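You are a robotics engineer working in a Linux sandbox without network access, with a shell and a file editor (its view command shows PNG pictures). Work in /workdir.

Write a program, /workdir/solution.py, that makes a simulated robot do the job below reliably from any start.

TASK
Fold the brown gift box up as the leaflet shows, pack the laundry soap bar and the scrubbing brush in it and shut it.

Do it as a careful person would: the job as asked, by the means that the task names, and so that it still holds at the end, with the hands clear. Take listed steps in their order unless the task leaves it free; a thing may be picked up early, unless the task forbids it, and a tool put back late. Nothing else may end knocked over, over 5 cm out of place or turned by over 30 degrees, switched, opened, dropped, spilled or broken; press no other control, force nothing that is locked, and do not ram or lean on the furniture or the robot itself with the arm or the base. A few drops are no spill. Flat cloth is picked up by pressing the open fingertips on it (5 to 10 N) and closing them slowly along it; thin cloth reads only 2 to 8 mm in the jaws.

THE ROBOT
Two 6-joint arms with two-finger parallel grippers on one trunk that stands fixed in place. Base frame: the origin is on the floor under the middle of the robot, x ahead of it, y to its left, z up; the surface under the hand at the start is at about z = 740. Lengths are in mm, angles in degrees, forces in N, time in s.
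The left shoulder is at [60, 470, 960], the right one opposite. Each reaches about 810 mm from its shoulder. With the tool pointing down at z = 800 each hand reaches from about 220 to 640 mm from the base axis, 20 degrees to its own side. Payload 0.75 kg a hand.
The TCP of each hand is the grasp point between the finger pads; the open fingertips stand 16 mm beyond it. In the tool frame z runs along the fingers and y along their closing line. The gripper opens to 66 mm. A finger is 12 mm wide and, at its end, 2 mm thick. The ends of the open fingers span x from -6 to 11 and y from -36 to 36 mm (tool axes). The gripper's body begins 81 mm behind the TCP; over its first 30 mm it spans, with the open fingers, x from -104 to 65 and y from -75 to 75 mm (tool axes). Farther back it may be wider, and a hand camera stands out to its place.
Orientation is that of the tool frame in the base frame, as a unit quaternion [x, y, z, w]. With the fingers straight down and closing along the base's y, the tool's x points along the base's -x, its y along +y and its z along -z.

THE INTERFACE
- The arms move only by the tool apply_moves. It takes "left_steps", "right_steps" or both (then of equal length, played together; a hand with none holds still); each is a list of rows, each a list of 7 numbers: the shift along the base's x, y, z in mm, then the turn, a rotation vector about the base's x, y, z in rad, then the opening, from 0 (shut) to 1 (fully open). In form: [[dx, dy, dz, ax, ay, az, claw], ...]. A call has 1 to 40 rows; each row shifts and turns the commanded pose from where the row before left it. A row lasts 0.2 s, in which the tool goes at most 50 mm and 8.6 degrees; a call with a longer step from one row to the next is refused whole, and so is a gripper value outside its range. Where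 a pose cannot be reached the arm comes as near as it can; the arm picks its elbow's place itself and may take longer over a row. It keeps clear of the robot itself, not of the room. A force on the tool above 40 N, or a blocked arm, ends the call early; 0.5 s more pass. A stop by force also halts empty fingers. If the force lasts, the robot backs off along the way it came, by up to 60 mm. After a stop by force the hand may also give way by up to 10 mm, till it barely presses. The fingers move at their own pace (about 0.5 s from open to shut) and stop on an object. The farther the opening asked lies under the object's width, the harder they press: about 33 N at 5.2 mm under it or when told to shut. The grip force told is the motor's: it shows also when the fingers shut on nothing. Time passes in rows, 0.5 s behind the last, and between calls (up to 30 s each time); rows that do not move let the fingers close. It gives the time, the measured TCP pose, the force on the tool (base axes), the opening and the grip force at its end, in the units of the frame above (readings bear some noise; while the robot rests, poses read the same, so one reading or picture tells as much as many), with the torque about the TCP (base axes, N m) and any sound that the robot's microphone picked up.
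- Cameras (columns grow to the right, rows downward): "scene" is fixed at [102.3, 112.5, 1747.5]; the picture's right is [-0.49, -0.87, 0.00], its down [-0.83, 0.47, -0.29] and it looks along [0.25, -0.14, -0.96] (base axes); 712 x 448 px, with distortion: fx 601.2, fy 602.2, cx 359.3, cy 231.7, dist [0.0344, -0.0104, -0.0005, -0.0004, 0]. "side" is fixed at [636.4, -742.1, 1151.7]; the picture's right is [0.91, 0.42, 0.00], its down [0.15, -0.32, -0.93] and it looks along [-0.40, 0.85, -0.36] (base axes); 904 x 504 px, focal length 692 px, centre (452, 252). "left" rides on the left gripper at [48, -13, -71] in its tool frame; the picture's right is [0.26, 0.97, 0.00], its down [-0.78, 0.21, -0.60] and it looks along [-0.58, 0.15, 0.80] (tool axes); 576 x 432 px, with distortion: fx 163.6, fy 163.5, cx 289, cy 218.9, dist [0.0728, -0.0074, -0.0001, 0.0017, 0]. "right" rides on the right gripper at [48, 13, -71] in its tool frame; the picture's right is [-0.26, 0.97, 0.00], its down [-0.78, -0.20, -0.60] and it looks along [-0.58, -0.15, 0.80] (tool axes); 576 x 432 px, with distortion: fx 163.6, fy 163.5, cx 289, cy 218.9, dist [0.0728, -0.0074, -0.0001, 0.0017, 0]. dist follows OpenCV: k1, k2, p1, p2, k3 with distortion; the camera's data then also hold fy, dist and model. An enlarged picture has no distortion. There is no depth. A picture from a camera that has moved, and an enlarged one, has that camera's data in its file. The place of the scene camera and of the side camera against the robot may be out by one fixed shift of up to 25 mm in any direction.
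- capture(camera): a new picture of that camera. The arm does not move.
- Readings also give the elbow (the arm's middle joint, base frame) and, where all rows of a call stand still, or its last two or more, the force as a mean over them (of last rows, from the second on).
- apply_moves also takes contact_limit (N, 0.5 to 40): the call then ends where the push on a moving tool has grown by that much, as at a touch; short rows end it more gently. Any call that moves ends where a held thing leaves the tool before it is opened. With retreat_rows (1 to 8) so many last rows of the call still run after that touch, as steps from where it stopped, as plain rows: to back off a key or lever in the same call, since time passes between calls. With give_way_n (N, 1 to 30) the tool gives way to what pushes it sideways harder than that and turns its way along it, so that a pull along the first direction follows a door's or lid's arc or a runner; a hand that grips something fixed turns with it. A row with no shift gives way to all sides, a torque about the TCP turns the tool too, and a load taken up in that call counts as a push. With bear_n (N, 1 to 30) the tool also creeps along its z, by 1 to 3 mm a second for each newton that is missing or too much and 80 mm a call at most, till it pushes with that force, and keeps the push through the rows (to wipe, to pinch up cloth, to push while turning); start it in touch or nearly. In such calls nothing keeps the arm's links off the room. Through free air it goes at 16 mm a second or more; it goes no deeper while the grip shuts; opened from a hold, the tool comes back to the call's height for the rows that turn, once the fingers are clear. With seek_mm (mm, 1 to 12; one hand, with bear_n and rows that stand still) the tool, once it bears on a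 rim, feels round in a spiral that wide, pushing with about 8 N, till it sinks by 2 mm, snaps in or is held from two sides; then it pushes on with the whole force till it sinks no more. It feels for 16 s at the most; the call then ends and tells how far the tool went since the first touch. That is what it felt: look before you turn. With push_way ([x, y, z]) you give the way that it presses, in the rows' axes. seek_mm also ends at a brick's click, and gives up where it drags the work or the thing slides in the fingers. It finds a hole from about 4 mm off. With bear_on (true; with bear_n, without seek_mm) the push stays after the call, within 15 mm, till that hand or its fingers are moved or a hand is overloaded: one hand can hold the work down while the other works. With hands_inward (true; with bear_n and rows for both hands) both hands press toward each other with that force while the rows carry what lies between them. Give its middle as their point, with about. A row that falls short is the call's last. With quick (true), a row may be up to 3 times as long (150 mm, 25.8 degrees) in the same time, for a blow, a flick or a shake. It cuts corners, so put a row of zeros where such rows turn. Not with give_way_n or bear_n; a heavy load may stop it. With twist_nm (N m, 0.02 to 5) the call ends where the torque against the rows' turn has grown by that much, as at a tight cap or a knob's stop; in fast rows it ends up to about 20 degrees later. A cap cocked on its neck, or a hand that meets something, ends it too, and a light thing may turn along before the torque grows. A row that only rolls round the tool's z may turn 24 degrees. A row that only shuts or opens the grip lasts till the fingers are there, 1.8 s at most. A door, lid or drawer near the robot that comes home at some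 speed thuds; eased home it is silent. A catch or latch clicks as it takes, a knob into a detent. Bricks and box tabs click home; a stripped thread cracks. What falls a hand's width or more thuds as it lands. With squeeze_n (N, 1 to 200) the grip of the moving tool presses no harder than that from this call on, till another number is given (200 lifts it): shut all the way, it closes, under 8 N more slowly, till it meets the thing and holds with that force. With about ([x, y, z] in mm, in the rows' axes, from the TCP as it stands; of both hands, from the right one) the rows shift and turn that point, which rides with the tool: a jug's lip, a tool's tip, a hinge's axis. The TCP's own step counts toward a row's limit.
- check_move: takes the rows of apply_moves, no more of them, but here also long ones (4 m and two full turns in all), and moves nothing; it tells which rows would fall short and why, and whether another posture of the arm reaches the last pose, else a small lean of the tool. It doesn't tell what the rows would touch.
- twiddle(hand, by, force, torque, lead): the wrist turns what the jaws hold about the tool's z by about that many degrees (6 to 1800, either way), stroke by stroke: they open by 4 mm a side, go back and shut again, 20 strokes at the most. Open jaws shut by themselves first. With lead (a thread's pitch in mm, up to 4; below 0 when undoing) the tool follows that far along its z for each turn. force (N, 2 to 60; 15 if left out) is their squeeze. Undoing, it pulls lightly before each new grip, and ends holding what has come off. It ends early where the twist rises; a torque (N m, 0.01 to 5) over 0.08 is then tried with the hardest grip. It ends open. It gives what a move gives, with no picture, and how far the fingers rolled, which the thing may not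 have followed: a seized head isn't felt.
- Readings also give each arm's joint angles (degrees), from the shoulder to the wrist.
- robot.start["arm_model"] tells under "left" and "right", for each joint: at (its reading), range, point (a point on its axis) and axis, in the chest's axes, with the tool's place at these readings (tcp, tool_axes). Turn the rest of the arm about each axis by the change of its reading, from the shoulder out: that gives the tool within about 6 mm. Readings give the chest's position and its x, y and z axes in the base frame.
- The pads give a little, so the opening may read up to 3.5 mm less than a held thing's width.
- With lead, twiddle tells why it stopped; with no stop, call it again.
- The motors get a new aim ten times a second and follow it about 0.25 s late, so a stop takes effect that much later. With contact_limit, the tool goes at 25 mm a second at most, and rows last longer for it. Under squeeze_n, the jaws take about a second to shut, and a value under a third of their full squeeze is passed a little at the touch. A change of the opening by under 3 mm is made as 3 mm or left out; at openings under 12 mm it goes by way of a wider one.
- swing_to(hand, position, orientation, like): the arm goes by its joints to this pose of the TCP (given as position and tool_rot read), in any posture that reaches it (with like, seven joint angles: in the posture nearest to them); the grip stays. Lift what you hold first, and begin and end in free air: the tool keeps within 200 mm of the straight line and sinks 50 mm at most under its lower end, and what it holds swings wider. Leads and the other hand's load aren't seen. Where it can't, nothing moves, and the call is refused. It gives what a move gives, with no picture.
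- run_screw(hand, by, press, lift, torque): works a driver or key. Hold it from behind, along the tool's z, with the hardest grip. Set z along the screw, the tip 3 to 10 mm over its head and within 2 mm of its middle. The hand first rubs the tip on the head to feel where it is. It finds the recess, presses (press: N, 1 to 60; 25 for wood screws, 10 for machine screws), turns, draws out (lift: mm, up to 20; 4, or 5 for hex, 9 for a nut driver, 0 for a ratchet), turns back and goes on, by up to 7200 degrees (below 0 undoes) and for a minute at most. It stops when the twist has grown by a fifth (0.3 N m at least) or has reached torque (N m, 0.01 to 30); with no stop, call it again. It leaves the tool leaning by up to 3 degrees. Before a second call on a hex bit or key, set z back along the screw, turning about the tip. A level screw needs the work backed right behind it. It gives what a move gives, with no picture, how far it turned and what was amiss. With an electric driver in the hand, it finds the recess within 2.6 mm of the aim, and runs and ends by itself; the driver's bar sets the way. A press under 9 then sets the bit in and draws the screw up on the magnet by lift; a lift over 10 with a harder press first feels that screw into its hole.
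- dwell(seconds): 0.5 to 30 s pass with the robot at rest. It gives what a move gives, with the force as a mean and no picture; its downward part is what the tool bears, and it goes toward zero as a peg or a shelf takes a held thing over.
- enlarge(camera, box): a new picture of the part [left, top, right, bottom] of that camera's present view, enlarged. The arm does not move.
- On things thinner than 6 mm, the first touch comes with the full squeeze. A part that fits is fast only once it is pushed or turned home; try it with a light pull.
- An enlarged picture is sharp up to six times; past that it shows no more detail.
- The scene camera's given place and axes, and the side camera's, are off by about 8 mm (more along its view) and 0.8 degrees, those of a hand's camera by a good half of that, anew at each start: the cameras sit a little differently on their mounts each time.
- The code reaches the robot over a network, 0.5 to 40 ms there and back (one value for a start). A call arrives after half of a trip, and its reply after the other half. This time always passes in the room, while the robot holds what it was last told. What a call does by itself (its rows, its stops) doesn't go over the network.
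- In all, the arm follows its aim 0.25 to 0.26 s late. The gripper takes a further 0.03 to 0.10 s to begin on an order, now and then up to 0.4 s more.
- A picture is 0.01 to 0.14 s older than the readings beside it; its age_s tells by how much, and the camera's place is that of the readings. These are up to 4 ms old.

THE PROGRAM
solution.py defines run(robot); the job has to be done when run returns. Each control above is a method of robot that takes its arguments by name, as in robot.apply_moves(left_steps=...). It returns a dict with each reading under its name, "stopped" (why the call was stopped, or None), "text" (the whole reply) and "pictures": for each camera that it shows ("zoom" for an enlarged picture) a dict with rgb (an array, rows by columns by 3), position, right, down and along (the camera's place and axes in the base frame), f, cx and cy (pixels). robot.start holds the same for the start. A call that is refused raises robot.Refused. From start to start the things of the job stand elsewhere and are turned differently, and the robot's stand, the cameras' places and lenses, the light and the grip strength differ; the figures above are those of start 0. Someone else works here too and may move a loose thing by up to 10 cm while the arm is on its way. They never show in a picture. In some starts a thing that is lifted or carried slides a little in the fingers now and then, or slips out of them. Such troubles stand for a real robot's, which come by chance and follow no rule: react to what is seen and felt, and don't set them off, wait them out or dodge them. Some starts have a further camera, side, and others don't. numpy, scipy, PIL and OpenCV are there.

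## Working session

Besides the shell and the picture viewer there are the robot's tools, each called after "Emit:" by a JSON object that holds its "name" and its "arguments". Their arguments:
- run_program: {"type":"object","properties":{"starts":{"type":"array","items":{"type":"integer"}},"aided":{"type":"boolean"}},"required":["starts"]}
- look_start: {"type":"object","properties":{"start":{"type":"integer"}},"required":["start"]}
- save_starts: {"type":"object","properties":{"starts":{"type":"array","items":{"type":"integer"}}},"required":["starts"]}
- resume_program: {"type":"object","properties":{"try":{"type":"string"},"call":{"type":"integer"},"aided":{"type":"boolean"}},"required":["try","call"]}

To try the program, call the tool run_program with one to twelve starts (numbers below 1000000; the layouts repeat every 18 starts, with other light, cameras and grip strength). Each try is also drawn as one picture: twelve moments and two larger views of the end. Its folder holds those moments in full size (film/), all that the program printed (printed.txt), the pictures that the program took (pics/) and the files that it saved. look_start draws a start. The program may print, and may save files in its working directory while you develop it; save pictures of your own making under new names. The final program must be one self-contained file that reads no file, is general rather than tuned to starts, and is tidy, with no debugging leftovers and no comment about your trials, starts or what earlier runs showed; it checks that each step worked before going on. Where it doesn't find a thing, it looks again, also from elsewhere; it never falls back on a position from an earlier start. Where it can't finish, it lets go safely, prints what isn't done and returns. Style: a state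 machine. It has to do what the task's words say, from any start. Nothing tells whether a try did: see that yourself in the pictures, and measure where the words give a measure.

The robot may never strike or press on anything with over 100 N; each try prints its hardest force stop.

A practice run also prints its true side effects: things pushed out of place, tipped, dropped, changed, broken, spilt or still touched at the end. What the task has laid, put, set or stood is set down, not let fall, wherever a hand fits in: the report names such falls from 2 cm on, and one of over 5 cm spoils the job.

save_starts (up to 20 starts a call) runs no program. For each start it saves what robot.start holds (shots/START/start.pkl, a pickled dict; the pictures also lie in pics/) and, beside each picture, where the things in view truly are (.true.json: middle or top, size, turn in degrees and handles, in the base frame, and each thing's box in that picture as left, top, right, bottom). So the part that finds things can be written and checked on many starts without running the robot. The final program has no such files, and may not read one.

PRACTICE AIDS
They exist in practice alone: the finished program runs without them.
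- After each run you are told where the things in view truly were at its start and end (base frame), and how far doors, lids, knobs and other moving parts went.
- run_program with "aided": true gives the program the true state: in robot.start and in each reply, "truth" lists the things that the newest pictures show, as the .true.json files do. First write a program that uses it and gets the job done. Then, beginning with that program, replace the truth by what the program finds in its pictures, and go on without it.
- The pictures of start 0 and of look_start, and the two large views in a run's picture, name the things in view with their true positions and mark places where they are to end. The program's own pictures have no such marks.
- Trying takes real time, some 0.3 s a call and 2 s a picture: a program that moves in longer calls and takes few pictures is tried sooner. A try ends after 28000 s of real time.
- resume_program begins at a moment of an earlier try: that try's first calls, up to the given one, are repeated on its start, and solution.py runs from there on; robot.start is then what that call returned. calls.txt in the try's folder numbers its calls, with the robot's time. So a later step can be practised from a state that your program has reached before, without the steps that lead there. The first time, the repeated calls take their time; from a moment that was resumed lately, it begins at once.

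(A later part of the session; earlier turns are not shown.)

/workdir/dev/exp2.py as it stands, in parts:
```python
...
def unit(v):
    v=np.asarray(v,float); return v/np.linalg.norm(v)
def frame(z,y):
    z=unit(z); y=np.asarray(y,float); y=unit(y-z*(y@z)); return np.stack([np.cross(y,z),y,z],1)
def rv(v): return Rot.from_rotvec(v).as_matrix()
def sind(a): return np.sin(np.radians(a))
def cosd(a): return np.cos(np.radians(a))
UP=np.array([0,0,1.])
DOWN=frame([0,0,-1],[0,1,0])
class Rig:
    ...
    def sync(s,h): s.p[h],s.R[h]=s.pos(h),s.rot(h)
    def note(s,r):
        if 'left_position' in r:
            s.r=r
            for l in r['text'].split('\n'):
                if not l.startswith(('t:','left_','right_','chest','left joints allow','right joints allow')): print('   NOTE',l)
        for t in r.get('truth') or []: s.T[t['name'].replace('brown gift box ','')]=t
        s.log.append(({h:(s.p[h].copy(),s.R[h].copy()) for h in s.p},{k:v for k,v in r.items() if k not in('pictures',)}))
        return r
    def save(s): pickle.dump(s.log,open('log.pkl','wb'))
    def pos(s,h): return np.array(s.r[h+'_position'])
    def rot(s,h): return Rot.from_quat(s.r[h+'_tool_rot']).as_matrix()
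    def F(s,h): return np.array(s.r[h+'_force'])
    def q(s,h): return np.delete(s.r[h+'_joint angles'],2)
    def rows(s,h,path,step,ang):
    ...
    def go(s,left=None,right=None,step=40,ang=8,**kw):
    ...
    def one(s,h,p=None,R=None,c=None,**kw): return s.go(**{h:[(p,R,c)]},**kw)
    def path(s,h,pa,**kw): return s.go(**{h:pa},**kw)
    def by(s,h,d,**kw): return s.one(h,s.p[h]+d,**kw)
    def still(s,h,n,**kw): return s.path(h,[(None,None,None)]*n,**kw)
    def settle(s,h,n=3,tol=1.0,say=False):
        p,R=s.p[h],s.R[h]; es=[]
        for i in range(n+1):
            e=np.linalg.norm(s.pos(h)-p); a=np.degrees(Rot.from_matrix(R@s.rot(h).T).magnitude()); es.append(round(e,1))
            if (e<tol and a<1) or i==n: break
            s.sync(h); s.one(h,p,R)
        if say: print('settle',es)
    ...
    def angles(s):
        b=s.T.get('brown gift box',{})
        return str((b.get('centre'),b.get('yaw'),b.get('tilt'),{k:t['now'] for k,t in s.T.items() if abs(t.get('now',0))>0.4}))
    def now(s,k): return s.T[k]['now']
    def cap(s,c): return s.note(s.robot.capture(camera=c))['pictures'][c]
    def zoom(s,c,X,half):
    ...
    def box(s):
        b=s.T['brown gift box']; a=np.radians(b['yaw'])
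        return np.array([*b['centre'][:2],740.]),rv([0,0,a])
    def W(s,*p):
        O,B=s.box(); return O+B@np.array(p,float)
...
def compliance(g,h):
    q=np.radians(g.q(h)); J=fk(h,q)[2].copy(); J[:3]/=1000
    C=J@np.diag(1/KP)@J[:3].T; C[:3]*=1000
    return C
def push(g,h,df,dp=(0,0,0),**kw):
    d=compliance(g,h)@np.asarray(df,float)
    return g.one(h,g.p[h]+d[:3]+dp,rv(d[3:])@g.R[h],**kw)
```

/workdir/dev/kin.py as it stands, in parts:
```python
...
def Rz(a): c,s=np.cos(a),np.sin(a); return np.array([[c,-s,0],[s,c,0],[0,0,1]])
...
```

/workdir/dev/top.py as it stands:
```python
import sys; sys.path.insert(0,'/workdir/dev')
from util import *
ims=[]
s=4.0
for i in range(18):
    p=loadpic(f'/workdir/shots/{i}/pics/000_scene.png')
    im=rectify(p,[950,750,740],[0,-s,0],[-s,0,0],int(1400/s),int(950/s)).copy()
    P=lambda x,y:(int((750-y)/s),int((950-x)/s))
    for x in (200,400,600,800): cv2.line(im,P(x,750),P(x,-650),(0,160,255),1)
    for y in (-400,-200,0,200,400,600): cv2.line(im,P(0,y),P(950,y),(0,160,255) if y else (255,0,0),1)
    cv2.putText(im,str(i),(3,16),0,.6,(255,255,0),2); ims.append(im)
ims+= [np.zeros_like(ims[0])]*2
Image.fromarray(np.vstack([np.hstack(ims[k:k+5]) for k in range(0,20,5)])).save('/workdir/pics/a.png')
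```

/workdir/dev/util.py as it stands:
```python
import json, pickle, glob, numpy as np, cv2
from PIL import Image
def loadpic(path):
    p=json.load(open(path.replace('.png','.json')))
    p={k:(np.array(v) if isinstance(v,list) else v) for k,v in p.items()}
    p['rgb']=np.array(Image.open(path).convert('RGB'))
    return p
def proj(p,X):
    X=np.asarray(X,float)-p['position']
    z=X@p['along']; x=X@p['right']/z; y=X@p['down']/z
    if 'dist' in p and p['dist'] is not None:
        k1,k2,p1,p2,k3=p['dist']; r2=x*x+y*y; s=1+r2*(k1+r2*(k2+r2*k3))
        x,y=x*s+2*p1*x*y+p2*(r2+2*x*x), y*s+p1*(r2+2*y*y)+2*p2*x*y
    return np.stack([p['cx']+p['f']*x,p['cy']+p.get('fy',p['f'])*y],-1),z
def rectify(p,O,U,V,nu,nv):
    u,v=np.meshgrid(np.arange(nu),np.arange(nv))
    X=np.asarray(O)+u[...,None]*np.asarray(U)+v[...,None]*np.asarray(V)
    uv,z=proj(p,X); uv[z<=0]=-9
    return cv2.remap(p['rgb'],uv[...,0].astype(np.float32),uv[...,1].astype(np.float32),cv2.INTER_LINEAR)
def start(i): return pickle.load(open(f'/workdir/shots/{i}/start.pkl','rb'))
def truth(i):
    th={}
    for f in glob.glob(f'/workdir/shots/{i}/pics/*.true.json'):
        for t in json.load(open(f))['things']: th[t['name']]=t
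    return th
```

Emit:
{"name": "run_program", "arguments": {"starts": [12], "aided": true}}

```text
start 12: the program ran to its end; ended at 13 s after 18 calls; force stops 0; side effects: none; picture: runs/020_start12/film.png
truly, at the start (base frame, mm): brown gift box middle [440.0, 101.0, 741.0], turned -1.0 degrees; laundry soap bar middle [421.0, -251.0, 754.0], turned -123.0 degrees; brown gift box inside top [440.0, 103.0, 743.0], turned -1.0 degrees; scrubbing brush middle [598.0, -252.0, 755.0], turned 65.0 degrees; brown gift box inner wall middle [437.0, -67.0, 741.0], turned to -0.0 degrees (shut 90.0, open 0.0); brown gift box left side middle [320.0, 104.0, 741.0], turned to 0.0 degrees (shut 90.0, open 0.0); brown gift box left back ear middle [323.0, 206.0, 741.0], turned to 0.0 degrees (shut 90.0, open 0.0); brown gift box wall top middle [437.0, -36.0, 741.0], turned to -0.0 degrees (shut 90.0, open 0.0); brown gift box left front ear middle [318.0, 1.0, 741.0], turned to -0.0 degrees (shut 90.0, open 0.0); brown gift box back wall middle [443.0, 207.0, 741.0], turned to -0.0 degrees (shut 90.0, open 0.0); brown gift box front wall middle [438.0, -4.0, 741.0], turned to -0.0 degrees (shut 90.0, open 0.0); brown gift box left lid wing middle [336.0, 312.0, 741.0], turned to 0.0 degrees (shut 90.0, open 0.0); brown gift box right front ear middle [558.0, -4.0, 741.0], turned to -0.0 degrees (shut 90.0, open 0.0); brown gift box lid middle [445.0, 306.0, 741.0], turned to 0.0 degrees (shut 90.0, open 0.0); brown gift box right side middle [560.0, 99.0, 741.0], turned to -0.0 degrees (shut 90.0, open 0.0); brown gift box right back ear middle [562.0, 201.0, 741.0], turned to 0.0 degrees (shut 90.0, open 0.0)
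truly, at the end (base frame, mm): brown gift box middle [440.0, 101.0, 741.0], turned -1.0 degrees; laundry soap bar middle [421.0, -251.0, 754.0], turned -123.0 degrees; brown gift box inside top [440.0, 103.0, 743.0], turned -1.0 degrees; scrubbing brush middle [598.0, -252.0, 755.0], turned 65.0 degrees; brown gift box back wall middle [443.0, 207.0, 741.0], turned to -0.0 degrees (shut 90.0, open 0.0); brown gift box left side middle [320.0, 104.0, 741.0], turned to 0.0 degrees (shut 90.0, open 0.0); brown gift box left back ear middle [323.0, 206.0, 741.0], turned to 0.0 degrees (shut 90.0, open 0.0); brown gift box front wall middle [438.0, -4.0, 741.0], turned to -0.0 degrees (shut 90.0, open 0.0); brown gift box lid middle [445.0, 306.0, 741.0], turned to 0.0 degrees (shut 90.0, open 0.0); brown gift box left front ear middle [318.0, 1.0, 741.0], turned to -0.0 degrees (shut 90.0, open 0.0); brown gift box right side middle [560.0, 99.0, 741.0], turned to -0.0 degrees (shut 90.0, open 0.0); brown gift box left lid wing middle [336.0, 312.0, 741.0], turned to 0.0 degrees (shut 90.0, open 0.0); brown gift box right back ear middle [562.0, 201.0, 741.0], turned to 0.0 degrees (shut 90.0, open 0.0); brown gift box wall top middle [437.0, -36.0, 741.0], turned to -0.0 degrees (shut 90.0, open 0.0); brown gift box inner wall middle [437.0, -67.0, 741.0], turned to -0.0 degrees (shut 90.0, open 0.0); brown gift box right front ear middle [558.0, -4.0, 741.0], turned to -0.0 degrees (shut 90.0, open 0.0)
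truly, parts that move: brown gift box inner wall turns from 90 (shut) to 0 (open) degrees: -0 at the start, -0 to -0 on the way, -0 at the end; brown gift box left side turns from 90 (shut) to 0 (open) degrees: 0 at the start, 0 to 0 on the way, 0 at the end; brown gift box left back ear turns from 90 (shut) to 0 (open) degrees: 0 at the start, 0 to 0 on the way, 0 at the end; brown gift box wall top turns from 90 (shut) to 0 (open) degrees: -0 at the start, -0 to -0 on the way, -0 at the end; brown gift box left front ear turns from 90 (shut) to 0 (open) degrees: -0 at the start, -0 to -0 on the way, -0 at the end; brown gift box back wall turns from 90 (shut) to 0 (open) degrees: -0 at the start, -0 to -0 on the way, -0 at the end; brown gift box front wall turns from 90 (shut) to 0 (open) degrees: -0 at the start, -0 to -0 on the way, -0 at the end; brown gift box left lid wing turns from 90 (shut) to 0 (open) degrees: 0 at the start, 0 to 0 on the way, 0 at the end
[ 134.3  813.3 1155.6]
[397.7 154.1 953.3] [[-0.9 -0.4 -0. ]
 [-0.4  0.9  0. ]
 [ 0.   0.  -1. ]]
[398.7 152.4 952.9] [[ 0.4 -0.9 -0. ]
 [-0.9 -0.4  0. ]
 [-0.   0.  -1. ]]
[398.7 152.4 952.9] [[ 0.4 -0.9 -0. ]
 [-0.9 -0.4  0. ]
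 [-0.   0.  -1. ]]
[398.6 152.1 952.9] [[-0.4  0.9 -0. ]
 [ 0.9  0.4  0. ]
 [ 0.  -0.  -1. ]]
```

```bash
cd /workdir; cat > dev/handview.py <<'E'
import sys; sys.path.insert(0,'/workdir/dev')
from util import *
from kin import *
L=pickle.load(open('/workdir/runs/020_start12/log.pkl','rb'))
fs=sorted(glob.glob('/workdir/runs/020_start12/pics/*zoom.png'))
rs=[r for c,r in L if 'left_position' in r]
poses=[]
for r in rs:
    if r['left_position'][2]<960 and (not poses or np.abs(np.array(r['left_tool_rot'])-poses[-1]['left_tool_rot']).max()>.1): poses.append(r)
poses=[poses[0],poses[1],poses[1],poses[2]]
ims=[]
for f,r,ax in zip(fs,poses,(0,1,1,1)):
    p=loadpic(f); R=Rot.from_quat(r['left_tool_rot']).as_matrix(); P=np.array(r['left_position']); s=.6
    im=rectify(p,P-R[:,ax]*130-R[:,2]*250,R[:,ax]*s,R[:,2]*s,int(260/s),int(290/s)).copy()
    im=(255*(im/255.)**.55).astype(np.uint8)
    for a in range(-120,121,20): cv2.line(im,(int((a+130)/s),0),(int((a+130)/s),999),(255,0,0) if a==0 else (0,120,255),1)
    for b in range(-240,41,20): cv2.line(im,(0,int((b+250)/s)),(999,int((b+250)/s)),(255,0,0) if b==0 else (0,120,255),1)
    ims.append(im)
hs=[cv2.resize(loadpic(f)['rgb'],(433,325)) for f in sorted(glob.glob('/workdir/runs/020_start12/pics/*left.png'))[1:5]]
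Image.fromarray(np.vstack([np.hstack(ims),np.hstack(hs)])).save('/workdir/pics/a.png')
E
python3 dev/handview.py
```

```text
(no output)
```

View /workdir/pics/a.png

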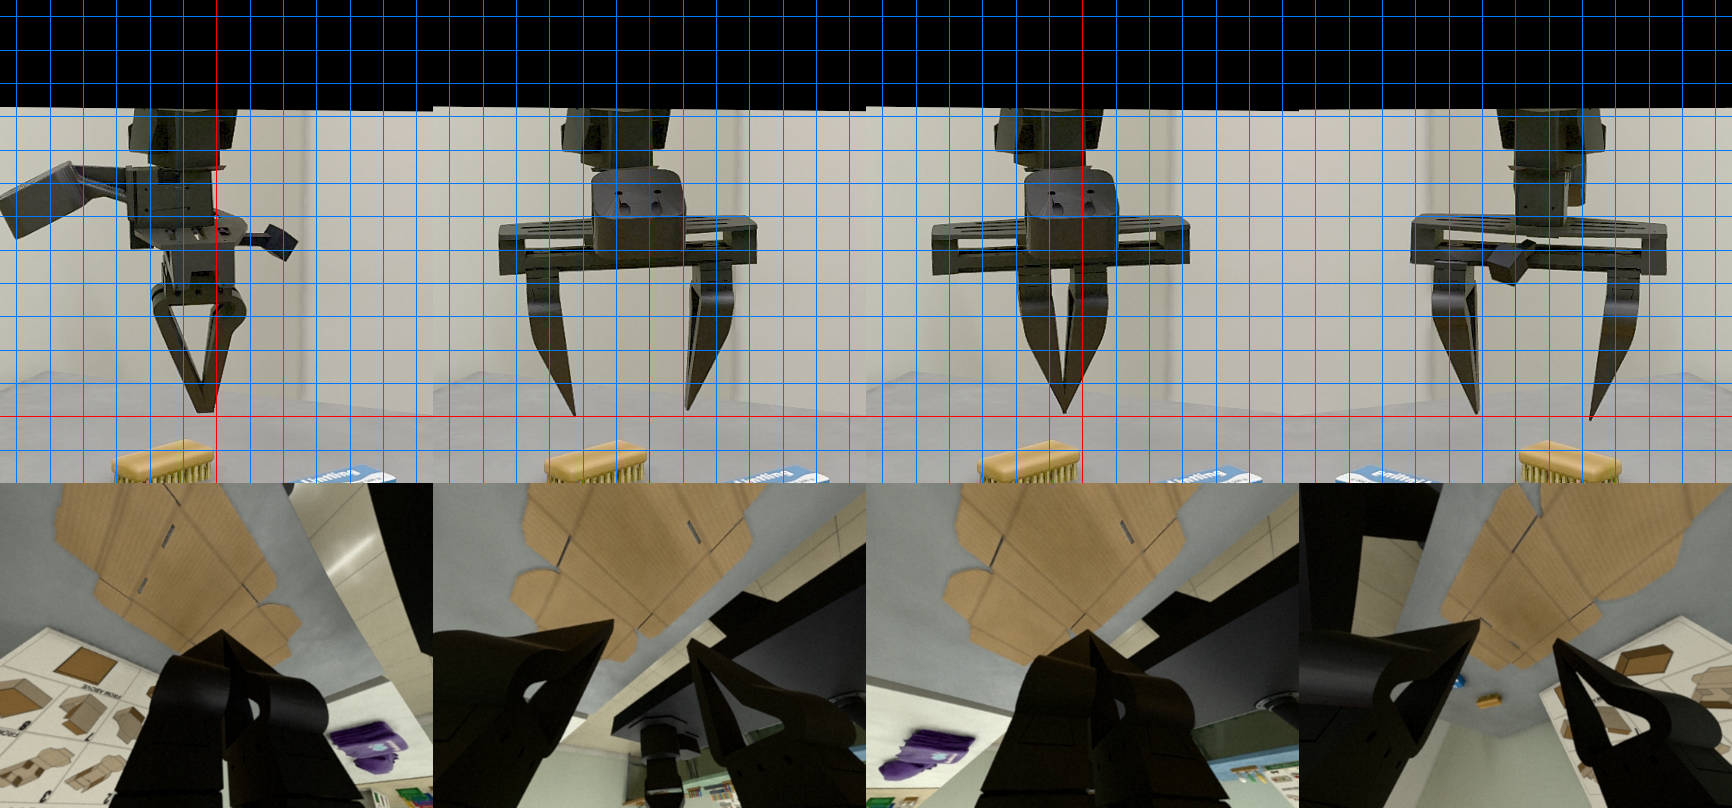

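```bash
cd /workdir
cat > dev/e5.py <<'E'
def main(g):
    h='left'
    g.go(left=[([330,300,900],frame([0,0,-1],[1,0,0]),1)],right=[([350,-370,1030],DOWN,0)])
    g.cap('scene'); W=g.W
    O,B=g.box(); print(g.angles())
    d=unit([420,560,0]); z=unit(d*1.3+[0,0,-1]); Ra=frame(z,np.cross([0,0,1],d))
    g.one('right',W(80,-10,60)-16*z,Ra); g.one('right',W(80,-10,18)-16*z,step=15); g.settle('right')
    push(g,'right',-22*UP,-8*UP,step=4)
    for k in range(2): push(g,'right',0.7*(-25*UP-6*B[:,0]+g.F('right')))
    print('anchor',g.pos('right')+16*z-W(0,0,0),g.F('right'),g.angles())
    c=0.6
    def tipnow():
        O,B=g.box(); return B.T@(g.pos(h)+g.rot(h)@[0,-33*g.c[h],16]-O)
    def S(tag): print('  ',tag,tipnow(),'F',B.T@g.F(h),g.now('left side'),g.T['brown gift box']['centre'][:2])
    lean,fn=8,14
    O,B=g.box(); n=B[:,0]
    R=frame(B@[sind(lean),0,-cosd(lean)],B@[1,0,0])
    tip=lambda x,z:(O+B@[x,0,z]-R@[0,-33*c,16],R,c)
    g.path(h,[tip(-162,30)]); g.path(h,[tip(-162,7)],step=15); g.settle(h)
    g.still(h,8,bear_n=3,push_way=[0,0,-1]); g.sync(h)
    g.by(h,B@[22,0,0],step=1.5,bear_n=3,push_way=[0,0,-1]); S('slid')
    for k in range(3): push(g,h,0.7*(fn*n-3*UP+g.F(h)))
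    S('set'); push(g,h,8*UP)
    for k in range(22):
        e=fn*n+g.F(h); e[2]=0
        push(g,h,0.4*e,UP*4)
        if g.now('left side')>35 or abs(g.F(h)@n)<3: break
    S(k)
    if g.now('left side')<30: return
    d=compliance(g,h)@-g.F(h); g.p[h]=g.pos(h)+d[:3]; g.R[h]=rv(d[3:])@g.rot(h)
    arc=lambda a,r:tip(-91.5-r*cosd(a),1.4+r*sind(a))
    for a in (50,70): g.path(h,[arc(a,42)],step=4); S(a)
    R=frame(B@[sind(30),0,-cosd(30)],B@[1,0,0])@rv([0,0,0]); c=0.15
    g.path(h,[arc(20,60)]); g.settle(h); S('off')
    for a in (100,130,160,180,200):
        g.path(h,[arc(b,42) for b in range(40,a+1,10)],step=10); S(a); x=g.now('left side')
        if a in(130,200): g.zoom('side',W(-70,0,40),160)
        g.path(h,[arc(b,42) for b in range(a,19,-20)],step=20); print(a,x,'->',g.now('left side'))
    g.note(g.robot.dwell(seconds=15)); S('later')
    g.path(h,[arc(b,42) for b in range(40,201,10)],step=10); g.note(g.robot.dwell(seconds=20)); S('held')
    g.path(h,[arc(b,42) for b in range(190,29,-10)],step=10); S('  back')
    g.note(g.robot.dwell(seconds=15)); S('later')
    g.zoom('side',W(-70,0,40),160); print(g.angles())
E
cat dev/kin.py dev/exp2.py dev/e5.py > solution.py
```

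```text
(no output)
```

Emit:
{"name": "run_program", "arguments": {"starts": [12], "aided": true}}

```text
start 12: the program ran to its end; ended at 46 s after 43 calls; force stops 0; side effects: gift box is still touched; picture: runs/021_start12/film.png
truly, at the start (base frame, mm): brown gift box middle [440.0, 101.0, 741.0], turned -1.0 degrees; laundry soap bar middle [421.0, -251.0, 754.0], turned -123.0 degrees; brown gift box inside top [440.0, 103.0, 743.0], turned -1.0 degrees; scrubbing brush middle [598.0, -252.0, 755.0], turned 65.0 degrees; brown gift box inner wall middle [437.0, -67.0, 741.0], turned to -0.0 degrees (shut 90.0, open 0.0); brown gift box left side middle [320.0, 104.0, 741.0], turned to 0.0 degrees (shut 90.0, open 0.0); brown gift box left back ear middle [323.0, 206.0, 741.0], turned to 0.0 degrees (shut 90.0, open 0.0); brown gift box wall top middle [437.0, -36.0, 741.0], turned to -0.0 degrees (shut 90.0, open 0.0); brown gift box left front ear middle [318.0, 1.0, 741.0], turned to -0.0 degrees (shut 90.0, open 0.0); brown gift box back wall middle [443.0, 207.0, 741.0], turned to -0.0 degrees (shut 90.0, open 0.0); brown gift box front wall middle [438.0, -4.0, 741.0], turned to -0.0 degrees (shut 90.0, open 0.0); brown gift box left lid wing middle [336.0, 312.0, 741.0], turned to 0.0 degrees (shut 90.0, open 0.0); brown gift box right front ear middle [558.0, -4.0, 741.0], turned to -0.0 degrees (shut 90.0, open 0.0); brown gift box lid middle [445.0, 306.0, 741.0], turned to 0.0 degrees (shut 90.0, open 0.0); brown gift box right side middle [560.0, 99.0, 741.0], turned to -0.0 degrees (shut 90.0, open 0.0); brown gift box right back ear middle [562.0, 201.0, 741.0], turned to 0.0 degrees (shut 90.0, open 0.0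)
truly, at the end (base frame, mm): brown gift box middle [442.0, 102.0, 741.0], turned -1.0 degrees; laundry soap bar middle [421.0, -251.0, 754.0], turned -123.0 degrees; brown gift box inside top [442.0, 103.0, 743.0], turned -1.0 degrees; scrubbing brush middle [598.0, -252.0, 755.0], turned 65.0 degrees; brown gift box right side middle [562.0, 99.0, 742.0], turned to 0.0 degrees (shut 90.0, open 0.0); brown gift box back wall middle [445.0, 207.0, 742.0], turned to 0.0 degrees (shut 90.0, open 0.0); brown gift box front wall middle [439.0, -3.0, 742.0], turned to 0.0 degrees (shut 90.0, open 0.0); brown gift box right back ear middle [565.0, 201.0, 742.0], turned to 0.0 degrees (shut 90.0, open 0.0); brown gift box right front ear middle [559.0, -4.0, 742.0], turned to 0.0 degrees (shut 90.0, open 0.0); brown gift box wall top middle [438.0, -35.0, 742.0], turned to -0.0 degrees (shut 90.0, open 0.0); brown gift box left side middle [322.0, 105.0, 742.0], turned to 0.3 degrees (shut 90.0, open 0.0); brown gift box inner wall middle [438.0, -67.0, 742.0], turned to -0.0 degrees (shut 90.0, open 0.0); brown gift box left back ear middle [325.0, 207.0, 742.0], turned to 0.0 degrees (shut 90.0, open 0.0); brown gift box left front ear middle [319.0, 2.0, 742.0], turned to 0.0 degrees (shut 90.0, open 0.0); brown gift box lid middle [447.0, 307.0, 742.0], turned to -0.0 degrees (shut 90.0, open 0.0); brown gift box right lid wing middle [556.0, 308.0, 742.0], turned to 0.0 degrees (shut 90.0, open 0.0)
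truly, parts that move: brown gift box inner wall turns from 90 (shut) to 0 (open) degrees: -0 at the start, -0 to -0 on the way, -0 at the end; brown gift box left side turns from 90 (shut) to 0 (open) degrees: 0 at the start, 0 to 6.3 on the way, 0.3 at the end; brown gift box left back ear turns from 90 (shut) to 0 (open) degrees: 0 at the start, 0 to 0 on the way, 0 at the end; brown gift box wall top turns from 90 (shut) to 0 (open) degrees: -0 at the start, -0 to -0 on the way, -0 at the end; brown gift box left front ear turns from 90 (shut) to 0 (open) degrees: -0 at the start, -0 to -0 on the way, 0 at the end; brown gift box back wall turns from 90 (shut) to 0 (open) degrees: -0 at the start, -0 to -0 on the way, 0 at the end; brown gift box front wall turns from 90 (shut) to 0 (open) degrees: -0 at the start, -0 to -0 on the way, 0 at the end; brown gift box left lid wing turns from 90 (shut) to 0 (open) degrees: 0 at the start, 0 to 0 on the way, -0 at the end
([440.0, 101.0, 741.0], -1.0, 0, {})
anchor [23.4 29.6 12.8] [-5.3 -5.4 31.6] ([440.0, 101.0, 741.0], -1.0, 0, {})
   slid [-148.1   -5.7    0.8] F [-9.3  8.6 11.4] 0.0 [440.0, 101.0]
   set [-144.4   -5.3    0.7] F [-13.1  -1.8   2.2] -0.0 [440.0, 101.0]
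   21 [-29.9   7.6 104.8] F [-2.4 -0.  -6. ] 0.3 [442.0, 102.0]
```

```bash
cd /workdir; cat > dev/lg.py <<'E'
import pickle,sys,glob,numpy as np
sys.path.insert(0,'/workdir/dev')
from kin import *
np.set_printoptions(precision=1,suppress=True,linewidth=220)
run=sorted(glob.glob('/workdir/runs/'+sys.argv[1]+'*'))[-1]; h=sys.argv[2]; a,b=int(sys.argv[3]),int(sys.argv[4]); ty=float(sys.argv[5]); names=sys.argv[6:]
L=pickle.load(open(run+'/log.pkl','rb')); T={}
for i,(cmd,r) in enumerate(L):
    for t in r.get('truth') or []: T[t['name'].replace('brown gift box ','')]=t
    if 'left_position' not in r or not a<=i<b: continue
    bx=T['brown gift box']; B=Rz(np.radians(bx['yaw'])); O=np.array([*bx['centre'][:2],740])
    R=Rot.from_quat(r[h+'_tool_rot']).as_matrix(); tip=np.array([0,ty*r[h+'_width']/2,16]); p=np.array(r[h+'_position'])+R@tip
    print(i,r['t'],B.T@(p-O),'cmd',B.T@(cmd[h][0]+cmd[h][1]@tip-p),'F',B.T@r[h+'_force'],'q',np.delete(r[h+'_joint angles'],2).round(0),[T[n]['now'] for n in names if n in T],bx['centre'][:2])
E
python3 dev/lg.py 021 right 3 14 0; python3 dev/lg.py 021 left 14 32 -1 'left side'
```

```text
3 6.3 [ 76.6 -13.9  54.7] cmd [3.4 3.9 5.3] F [-4.1 -4.4  2.7] q [ 50.  58.  60.  18.  11. -20.] [] [440.0, 101.0]
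4 7.5 [ 76.2 -12.7  14.4] cmd [3.8 2.7 3.6] F [-5.2 -3.4  4.1] q [ 50.  63.  58.  27.   8. -29.] [] [440.0, 101.0]
5 8.2 [ 81.7 -10.4  18.1] cmd [-1.7  0.4 -0.1] F [-5.  -5.   3.4] q [ 50.  64.  57.  22.   8. -24.] [] [440.0, 101.0]
6 9.0 [81.6 -9.9 18.2] cmd [-1.6 -0.1 -0.2] F [-0.2 -1.   0.3] q [ 50.  64.  57.  21.   8. -23.] [] [440.0, 101.0]
7 9.9 [80.5 -9.6 17.7] cmd [-0.5 -0.4  0.3] F [-0.5 -1.1  1.4] q [ 50.  64.  57.  18.   8. -20.] [] [440.0, 101.0]
8 14.2 [ 78.5 -10.3  12.6] cmd [-19.1 -20.6 -64. ] F [-4.8 -4.8 26.9] q [ 50.  64.  56.  16.   8. -18.] [] [440.0, 101.0]
9 14.9 [50.2 11.1 12.5] cmd [-18.  -25.9 -70.4] F [-6.8 -7.4 29.6] q [ 53.  64.  56.  16.  10. -18.] [] [440.0, 101.0]
10 15.6 [21.6 30.5 12.5] cmd [-19.4 -28.1 -74.4] F [-5.2 -5.5 31.6] q [ 55.  64.  56.  18.  10. -19.] [] [440.0, 101.0]
11 17.6 [21.7 30.4 12.5] cmd [-19.5 -28.  -74.4] F [-4.7 -6.3 31.2] q [ 55.  64.  56.  18.  10. -19.] [] [440.0, 101.0]
12 18.5 [21.7 30.4 12.5] cmd [-19.5 -28.  -74.4] F [-5.1 -5.4 30.6] q [ 55.  64.  56.  18.  10. -19.] [] [440.0, 101.0]
13 19.2 [21.7 30.4 12.5] cmd [-19.5 -28.  -74.4] F [-4.2 -5.8 31.2] q [ 55.  64.  56.  18.  10. -19.] [] [440.0, 101.0]
14 19.9 [-162.7    0.4    5.7] cmd [ 0.5 -0.4  1.2] F [-2.   2.4  1.3] q [ 60.  33. 103. -10.  40. -23.] [0.0] [440.0, 101.0]
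15 20.6 [-161.3    0.1    6. ] cmd [-0.9 -0.1  1. ] F [-1.4  3.8  1.5] q [ 60.  33. 103. -11.  40. -22.] [0.0] [440.0, 101.0]
16 22.8 [-161.1   -0.9    0.9] cmd [-1.1  0.9  6.1] F [-3.   5.7  8.9] q [ 60.  34. 103. -12.  40. -22.] [0.0] [440.0, 101.0]
17 26.3 [-148.3   -5.7    0.8] cmd [9.2 4.7 0.1] F [-9.3  8.6 11.4] q [ 59.  35. 100. -11.  40. -25.] [0.0] [440.0, 101.0]
18 27.0 [-145.3   -5.3    0.6] cmd [24.9 17.6  2.7] F [-12.1   1.1   5.5] q [ 59.  35. 100. -12.  40. -25.] [0.0] [440.0, 101.0]
19 27.7 [-144.9   -5.4    0.6] cmd [30.  19.5  4.3] F [-15.8   2.5   4.9] q [ 59.  35. 100. -12.  41. -25.] [-0.0] [440.0, 101.0]
20 28.4 [-144.9   -5.3    0.6] cmd [28.5 21.4  3.7] F [-13.1  -1.8   2.2] q [ 59.  35. 100. -12.  41. -25.] [-0.0] [440.0, 101.0]
21 29.3 [-144.8   -4.7    2. ] cmd [32.5 15.3  9.1] F [-14.9   2.6   0.8] q [ 59.  35. 100. -12.  42. -25.] [1.2] [440.0, 101.0]
22 30.0 [-145.7   -4.7    2. ] cmd [32.3 17.5 12.2] F [-11.4  -6.2  -2.9] q [ 59.  35. 100. -12.  42. -26.] [1.2] [441.0, 101.0]
23 30.7 [-145.7   -4.6    2.3] cmd [33.  12.5 17.9] F [-12.3  -1.5  -5.3] q [ 59.  35.  99. -12.  42. -26.] [1.7] [441.0, 101.0]
24 31.4 [-145.4   -4.5    3. ] cmd [34.3 11.6 22. ] F [-11.2  -1.5  -6.3] q [ 59.  35.  99. -11.  42. -26.] [2.4] [441.0, 101.0]
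25 32.1 [-144.9   -4.5    6.4] cmd [36.3 11.3 23.3] F [-11.2  -1.6  -7. ] q [ 59.  35.  99. -11.  43. -26.] [5.6] [441.0, 101.0]
26 32.9 [-144.8   -5.2    6.9] cmd [39.2 10.6 27.7] F [-12.   -4.2 -10.2] q [ 59.  35.  99. -11.  43. -26.] [6.3] [441.0, 102.0]
27 33.7 [-137.2   -4.1   10.6] cmd [32.3  6.3 29.6] F [ -7.1  -5.9 -13.8] q [ 58.  35.  98. -11.  43. -28.] [0.3] [442.0, 102.0]
28 34.4 [-134.7   -3.8   11.3] cmd [35.6  3.1 35.7] F [ -7.6  -7.3 -16.7] q [ 58.  35.  98. -12.  43. -28.] [0.3] [442.0, 102.0]
29 35.1 [-132.3   -4.1   12.4] cmd [37.9 -1.  41.6] F [ -6.8  -5.3 -21.4] q [ 58.  35.  98. -12.  44. -28.] [0.3] [442.0, 102.0]
30 35.8 [-128.5   -4.6   14.1] cmd [40.6 -2.6 46.5] F [ -9.1  -5.1 -26.4] q [ 57.  35.  97. -11.  44. -29.] [0.3] [442.0, 102.0]
31 36.5 [-127.1   -4.6   14.4] cmd [43.  -5.4 52.5] F [ -8.5  -3.9 -29.4] q [ 57.  35.  97. -11.  44. -29.] [0.3] [442.0, 102.0]
```

```bash
cd /workdir
mkdir -p src; cat > src/m1_model.py <<'E'
"""Folds the gift box, packs the soap bar and the brush into it and shuts it.

Lengths are in mm, forces in N, angles in degrees unless a name says otherwise.
Box frame: origin on the table under the middle of the base, y toward the lid, z up.
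"""
import itertools
from dataclasses import dataclass, field

import cv2
import numpy as np
from scipy.spatial.transform import Rotation

HANDS = ("left", "right")
OTHER = {"left": "right", "right": "left"}
X, Y, Z = np.eye(3)
TABLE_Z = 740.0


class Trouble(Exception):
    """A step did not go as it should; the state machine looks again and decides."""


# ---------------------------------------------------------------- small geometry

def sind(a):
    return np.sin(np.radians(a))


def cosd(a):
    return np.cos(np.radians(a))


def unit(v):
    v = np.asarray(v, float)
    return v / np.linalg.norm(v, axis=-1, keepdims=True)


def wrap(a):
    return (a + 180.0) % 360.0 - 180.0


def from_rotvec(v):
    return cv2.Rodrigues(np.asarray(v, float))[0]


def to_rotvec(rot):
    return Rotation.from_matrix(rot).as_rotvec()


def turn(axis, degrees):
    return from_rotvec(np.asarray(axis, float) * np.radians(degrees))


def tool_axes(z, y):
    """The tool's orientation with the fingers along z, closing as nearly as may be along y."""
    z = unit(z)
    y = unit(y - z * (y @ z))
    return np.stack([np.cross(y, z), y, z], 1)


@dataclass
class Frame:
    """A rigid transform."""
    rot: np.ndarray
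    origin: np.ndarray

    def __call__(self, points):
        return np.asarray(points, float) @ self.rot.T + self.origin

    def __matmul__(self, inner):
        return Frame(self.rot @ inner.rot, self(inner.origin))

    def inverse(self):
        return Frame(self.rot.T, -self.origin @ self.rot)

    def flat(self):
        """Its place on the table as x, y and yaw."""
        return np.array([*self.origin[:2], np.degrees(np.arctan2(self.rot[1, 0], self.rot[0, 0]))])


def on_table(place):
    return Frame(turn(Z, place[2]), np.array([place[0], place[1], TABLE_Z]))


def cuboid_distance(points, low, high):
    """Signed distance from points to an upright cuboid."""
    beyond = np.maximum(np.subtract(low, points), np.subtract(points, high))
    return np.linalg.norm(np.maximum(beyond, 0), axis=-1) + np.minimum(beyond.max(-1), 0)


# ---------------------------------------------------------------- the blank

BOARD = 2.8


@dataclass
class Panel:
    """A stiff part of the blank, as it lies flat. Its crease runs across `out`, `at` from the middle."""
    parent: str
    out: np.ndarray
    at: float
    outline: np.ndarray

    @property
    def length(self):
        return (self.outline @ self.out[:2]).max() - self.at


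def make_panels():
    def both_halves(half):
        return np.array(half + [(-x, y) for x, y in half[::-1]], float)

    panels = {
        "base": Panel("", Y, 0.0, both_halves([(91.5, -76.5), (91.5, 76.5)])),
        "front wall": Panel("base", -Y, 76.5, both_halves([(93, -133.3), (93, -76.5)])),
        "wall top": Panel("front wall", -Y, 133.3, both_halves([(89.5, -140.2), (89.5, -133.3)])),
        "inner wall": Panel("wall top", -Y, 140.2, both_halves([(86, -196.2), (89, -140.2)])),
        "back wall": Panel("base", Y, 76.5, both_halves([(92, 76.5), (92, 133.8)])),
        "lid": Panel("back wall", Y, 133.8, both_halves([(88, 133.8), (88, 276.8)])),
        "lid flap": Panel("lid", Y, 276.8, both_halves([(83, 276.8), (83, 312), (70.5, 326)])),
    }
    side = np.array([(91.5, -74.6), (148.8, -74.6), (148.8, 74.6), (91.5, 74.6)])
    ear = np.array([(95, 73.2), (147.3, 73.2), (147.3, 113), (137.5, 133), (95, 133)])
    wing = np.array([(87, 140.2), (107, 147), (118, 159), (128, 175), (135.6, 194.2), (135.6, 251), (87, 270)])
    for name, s in (("left", -1), ("right", 1)):
        panels[f"{name} side"] = Panel("base", s * X, 91.5, side * (s, 1))
        panels[f"{name} front ear"] = Panel(f"{name} side", -Y, 73.2, ear * (s, -1))
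        panels[f"{name} back ear"] = Panel(f"{name} side", Y, 73.2, ear * (s, 1))
        panels[f"{name} lid wing"] = Panel("lid", s * X, 87.0, wing * (s, 1))
    return panels


PANELS = make_panels()
CREASES = [name for name in PANELS if name != "base"]
SIDES = ["left side", "right side"]
EARS = ["left front ear", "right front ear", "left back ear", "right back ear"]
WINGS = ["left lid wing", "right lid wing"]
ROLL = ["front wall", "wall top", "inner wall"]
LID = ["back wall", "lid", "lid flap", *WINGS]


def crease_axis(name):
    """A point on a panel's crease and the direction about which it folds up, on the flat blank."""
    panel = PANELS[name]
    return panel.out * panel.at + Z * BOARD / 2, np.cross(panel.out, Z)


def panel_frames(angles):
    """Where each panel of the flat blank goes, in the box frame, at these crease angles."""
    frames = {"base": Frame(np.eye(3), np.zeros(3))}
    for name in CREASES:
        point, axis = crease_axis(name)
        rot = turn(axis, angles.get(name, 0.0))
        frames[name] = frames[PANELS[name].parent] @ Frame(rot, point - rot @ point)
    return frames


def box_distance(points, angles, skip=()):
    """Distance from points in the box frame to the nearest panel."""
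    nearest = np.full(points.shape[:-1], np.inf)
    for name, frame in panel_frames(angles).items():
        if name not in skip:
            outline = PANELS[name].outline
            local = (points - frame.origin) @ frame.rot
            nearest = np.minimum(nearest, cuboid_distance(local, [*outline.min(0), 0], [*outline.max(0), BOARD]))
    return nearest


# ---------------------------------------------------------------- the arms

SHOULDER = {"left": np.array([60.0, 470.0, 960.0]), "right": np.array([60.0, -470.0, 960.0])}
MIRROR = {"left": -1, "right": 1}
UPPER_ARM, FOREARM, WRIST_TO_TCP, ELBOW_OFFSET = 305.94, 300.0, 199.8, 11.31
JOINT_STIFFNESS = np.array([65.0, 350.0, 180.0, 30.0, 75.0, 15.0])  # N m per rad
JAW = 66.0
TIP = np.array([2.5, 0.0, 16.0])
PLATFORM = ([-400, -590, 780], [172, 590, 843])


def arm_forward(hand, q):
    """The TCP's position, the tool's orientation and the Jacobian (m, rad) at six joint angles."""
    s, shoulder = MIRROR[hand], SHOULDER[hand]
    waist = turn(Z, s * q[0])
    elbow = shoulder + waist @ turn(Y, q[1] + ELBOW_OFFSET)[:, 2] * UPPER_ARM
    forearm = waist @ turn(Y, q[1] + q[2])
    wrist = elbow + forearm[:, 2] * FOREARM
    rolled = forearm @ turn(Z, s * q[3])
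    rot = rolled @ turn(Y, q[4]) @ turn(Z, s * q[5])
    tcp = wrist + rot[:, 2] * WRIST_TO_TCP
    axes = np.array([s * Z, waist[:, 1], waist[:, 1], s * forearm[:, 2], rolled[:, 1], s * rot[:, 2]])
    levers = (tcp - np.array([shoulder, shoulder, elbow, wrist, wrist, wrist])) / 1000
    return tcp, rot, np.hstack([np.cross(axes, levers), axes]).T


def arm_inverse(hand, tcp, rot):
    """Joint angles, the stretch from shoulder to wrist, the wrist and the elbow, for arrays of poses."""
    s = MIRROR[hand]
    wrist = tcp - rot[..., 2] * WRIST_TO_TCP
    w = wrist - SHOULDER[hand]
    stretch = np.linalg.norm(w, axis=-1)
    d = np.clip(stretch, 50, UPPER_ARM + FOREARM - 0.1)
    azimuth = np.arctan2(w[..., 1], w[..., 0])
    slope = np.arctan2(np.hypot(w[..., 0], w[..., 1]), w[..., 2])
    upper = slope - np.arccos((UPPER_ARM ** 2 + d ** 2 - FOREARM ** 2) / (2 * UPPER_ARM * d))
    fore = slope + np.arccos((FOREARM ** 2 + d ** 2 - UPPER_ARM ** 2) / (2 * FOREARM * d))
    ca, sa, cf, sf = np.cos(azimuth), np.sin(azimuth), np.cos(fore), np.sin(fore)
    axes = np.stack([np.stack(row, -1) for row in
                     ((ca * cf, sa * cf, -sf), (-sa, ca, 0 * ca), (ca * sf, sa * sf, cf))], -2)
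    m = axes @ rot
    upper = upper - np.radians(ELBOW_OFFSET)
    q = np.stack([s * azimuth, upper, fore - upper, s * np.arctan2(m[..., 1, 2], m[..., 0, 2]),
                  np.arccos(np.clip(m[..., 2, 2], -1, 1)), s * np.arctan2(m[..., 2, 1], -m[..., 2, 0])], -1)
    return np.degrees(q), stretch, wrist, wrist - axes[..., 2, :] * FOREARM


# The hand as spheres (x, y, z, radius) in the tool frame. A finger's y counts from its pad's tip.
FINGER_BALLS = np.array([(2, 4.5, -2, 9), (-4, 9, -20, 11), (7, 9, -20, 11), (-13, 15, -46, 14), (15, 15, -46, 14),
                         (0, 17, -66, 18)], float)
BODY_BALLS = np.array([*[(x, y, -88, 18) for x in (-9, 9) for y in (-63, -32, 32, 63)], (0, 0, -90, 24),
                       (48, 0, -86, 19), (-18, 0, -116, 34), (-60, 0, -122, 18), (-86, 0, -116, 26),
                       (-104, 0, -106, 26), (0, 0, -155, 36), (0, 0, -200, 38)], float)
FOREARM_BALLS = np.linspace(0.17, 1, 6)
HAND_RADII = np.concatenate([FINGER_BALLS[:, 3], FINGER_BALLS[:, 3], BODY_BALLS[:, 3]])
ARM_RADII = np.concatenate([HAND_RADII, np.full(len(FOREARM_BALLS), 36.0)])
FINGER_COUNT = 2 * len(FINGER_BALLS)


def hand_balls(tcp, rot, width):
    """The centres of the hand's spheres for arrays of poses and openings."""
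    side = np.concatenate([np.ones(len(FINGER_BALLS)), -np.ones(len(FINGER_BALLS)), np.zeros(len(BODY_BALLS))])
    local = np.concatenate([FINGER_BALLS[:, :3], FINGER_BALLS[:, :3] * (1, -1, 1), BODY_BALLS[:, :3]])
    local = local + np.multiply.outer(np.multiply.outer(np.asarray(width) / 2, side), Y)
    return local @ np.swapaxes(rot, -1, -2) + tcp[..., None, :]


def arm_balls(hand, tcp, rot, width):
    """The centres of the spheres of the hand and the forearm."""
    _, _, wrist, elbow = arm_inverse(hand, tcp, rot)
    forearm = wrist[..., None, :] + (elbow - wrist)[..., None, :] * FOREARM_BALLS[:, None]
    return np.concatenate([hand_balls(tcp, rot, width), forearm], -2)


def arm_gap(one, others):
    """The least gap between one arm's spheres (any number of poses) and each of the other arm's poses."""
    a = one.reshape(-1, 3).astype(np.float32) - np.float32([400, 0, 800])
    b = others.astype(np.float32) - np.float32([400, 0, 800])
    square = (b * b).sum(-1)[..., None] + (a * a).sum(-1) - 2 * b @ a.T
    gaps = np.sqrt(np.maximum(square, 0)) - np.resize(ARM_RADII, len(a)).astype(np.float32)
    return (gaps.min(-1) - ARM_RADII).min(-1)
E
cat > src/m2_rig.py <<'E'


# ---------------------------------------------------------------- moving the arms

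@dataclass
class Pose:
    """A pose of the tool with its opening."""
    tcp: np.ndarray
    rot: np.ndarray
    width: float

    def seen_from(self, frame):
        return Pose(frame(self.tcp), frame.rot @ self.rot, self.width)

    def shifted(self, by):
        return Pose(self.tcp + by, self.rot, self.width)

    def opened(self, width):
        return Pose(self.tcp, self.rot, width)

    def tip(self, finger=0):
        """The tip of the finger on the tool's +y (1) or -y (-1) side, or the point between the tips."""
        return self.tcp + self.rot @ (TIP + Y * finger * self.width / 2)


def tip_at(point, rot, width=0.0, finger=0):
    """The pose that puts a fingertip at a point."""
    return Pose(point - rot @ (TIP + Y * finger * width / 2), rot, width)


class Rig:
    """The robot's two arms. `aim` is where each tool would rest now if nothing touched it."""

    def __init__(self, robot):
        self.robot = robot
        self.reply = robot.start
        self.heard = ""
        self.aim = {hand: self.pose(hand) for hand in HANDS}

    def take(self, reply):
        if "left_position" in reply:
            self.reply = reply
            self.heard += reply["text"]
        return reply

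    def pose(self, hand):
        rot = Rotation.from_quat(self.reply[f"{hand}_tool_rot"]).as_matrix()
        width = float(np.clip(self.reply[f"{hand}_width"], 0, JAW))
        return Pose(np.array(self.reply[f"{hand}_position"], float), rot, width)

    def joints(self, hand):
        return np.delete(self.reply[f"{hand}_joint angles"], 2)

    def effort(self, hand):
        """The force with which the tool pushes."""
        return -np.array(self.reply[f"{hand}_force"], float)

    def rows_to(self, hand, poses, step, angle):
        rows, last = [], self.aim[hand]
        for pose in poses:
            shift, spin = pose.tcp - last.tcp, to_rotvec(pose.rot @ last.rot.T)
            count = int(np.ceil(max(np.linalg.norm(shift) / step, np.degrees(np.linalg.norm(spin)) / angle, 1e-6)))
            rows += [[*map(float, shift / count), *map(float, spin / count), float(pose.width / JAW)]] * count
            last = pose
        self.aim[hand] = last
        return rows

    def move(self, paths, step=40.0, angle=8.0, **options):
        """Takes the hands through their lists of poses, together."""
        rows = {hand: self.rows_to(hand, poses, step, angle) for hand, poses in paths.items()}
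        count = max(map(len, rows.values()))
        for hand in rows:
            rows[hand] += [[0.0] * 6 + [rows[hand][-1][6]]] * (count - len(rows[hand]))
        for first in range(0, count, 40):
            steps = {f"{hand}_steps": part[first:first + 40] for hand, part in rows.items()}
            reply = self.take(self.robot.apply_moves(**steps, **options))
            if reply["stopped"]:
                for hand in HANDS:
                    self.aim[hand] = self.loaded_pose(hand)
                raise Trouble(reply["stopped"])

    def go(self, hand, *poses, **options):
        self.move({hand: poses}, **options)

    def settle(self, *hands, within=1.5, tries=2):
        """Makes up for the sag and friction of the joints, in free air."""
        for _ in range(tries):
            goals = {hand: self.aim[hand] for hand in hands
                     if np.linalg.norm(self.aim[hand].tcp - self.pose(hand).tcp) > within}
            if not goals:
                return
            for hand in goals:
                self.aim[hand] = self.pose(hand)
            self.move({hand: [goal] for hand, goal in goals.items()})

    def sprung(self, hand, pose, force):
        """The aim at which the soft arm pushes with that much more force than it does at `pose`."""
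        jacobian = arm_forward(hand, self.joints(hand))[2]
        give = jacobian @ (jacobian[:3].T @ force / JOINT_STIFFNESS)
        return Pose(pose.tcp + 1000 * give[:3], from_rotvec(give[3:]) @ pose.rot, pose.width)

    def loaded_pose(self, hand):
        """The aim as the force reading tells it."""
        return self.sprung(hand, self.pose(hand).opened(self.aim[hand].width), self.effort(hand))

    def push(self, hand, force, shift=0.0, **options):
        self.go(hand, self.sprung(hand, self.aim[hand], force).shifted(shift), **options)

    def hold_force(self, hand, force, tries=2, within=2.5):
        """Brings the push of a tool that is stuck on something to this force."""
        for _ in range(tries):
            error = force - self.effort(hand)
            if np.linalg.norm(error) < within:
                return
            self.push(hand, 0.7 * error)

    def picture(self, camera):
        return self.take(self.robot.capture(camera=camera))["pictures"][camera]
E
```

```text
(no output)
```

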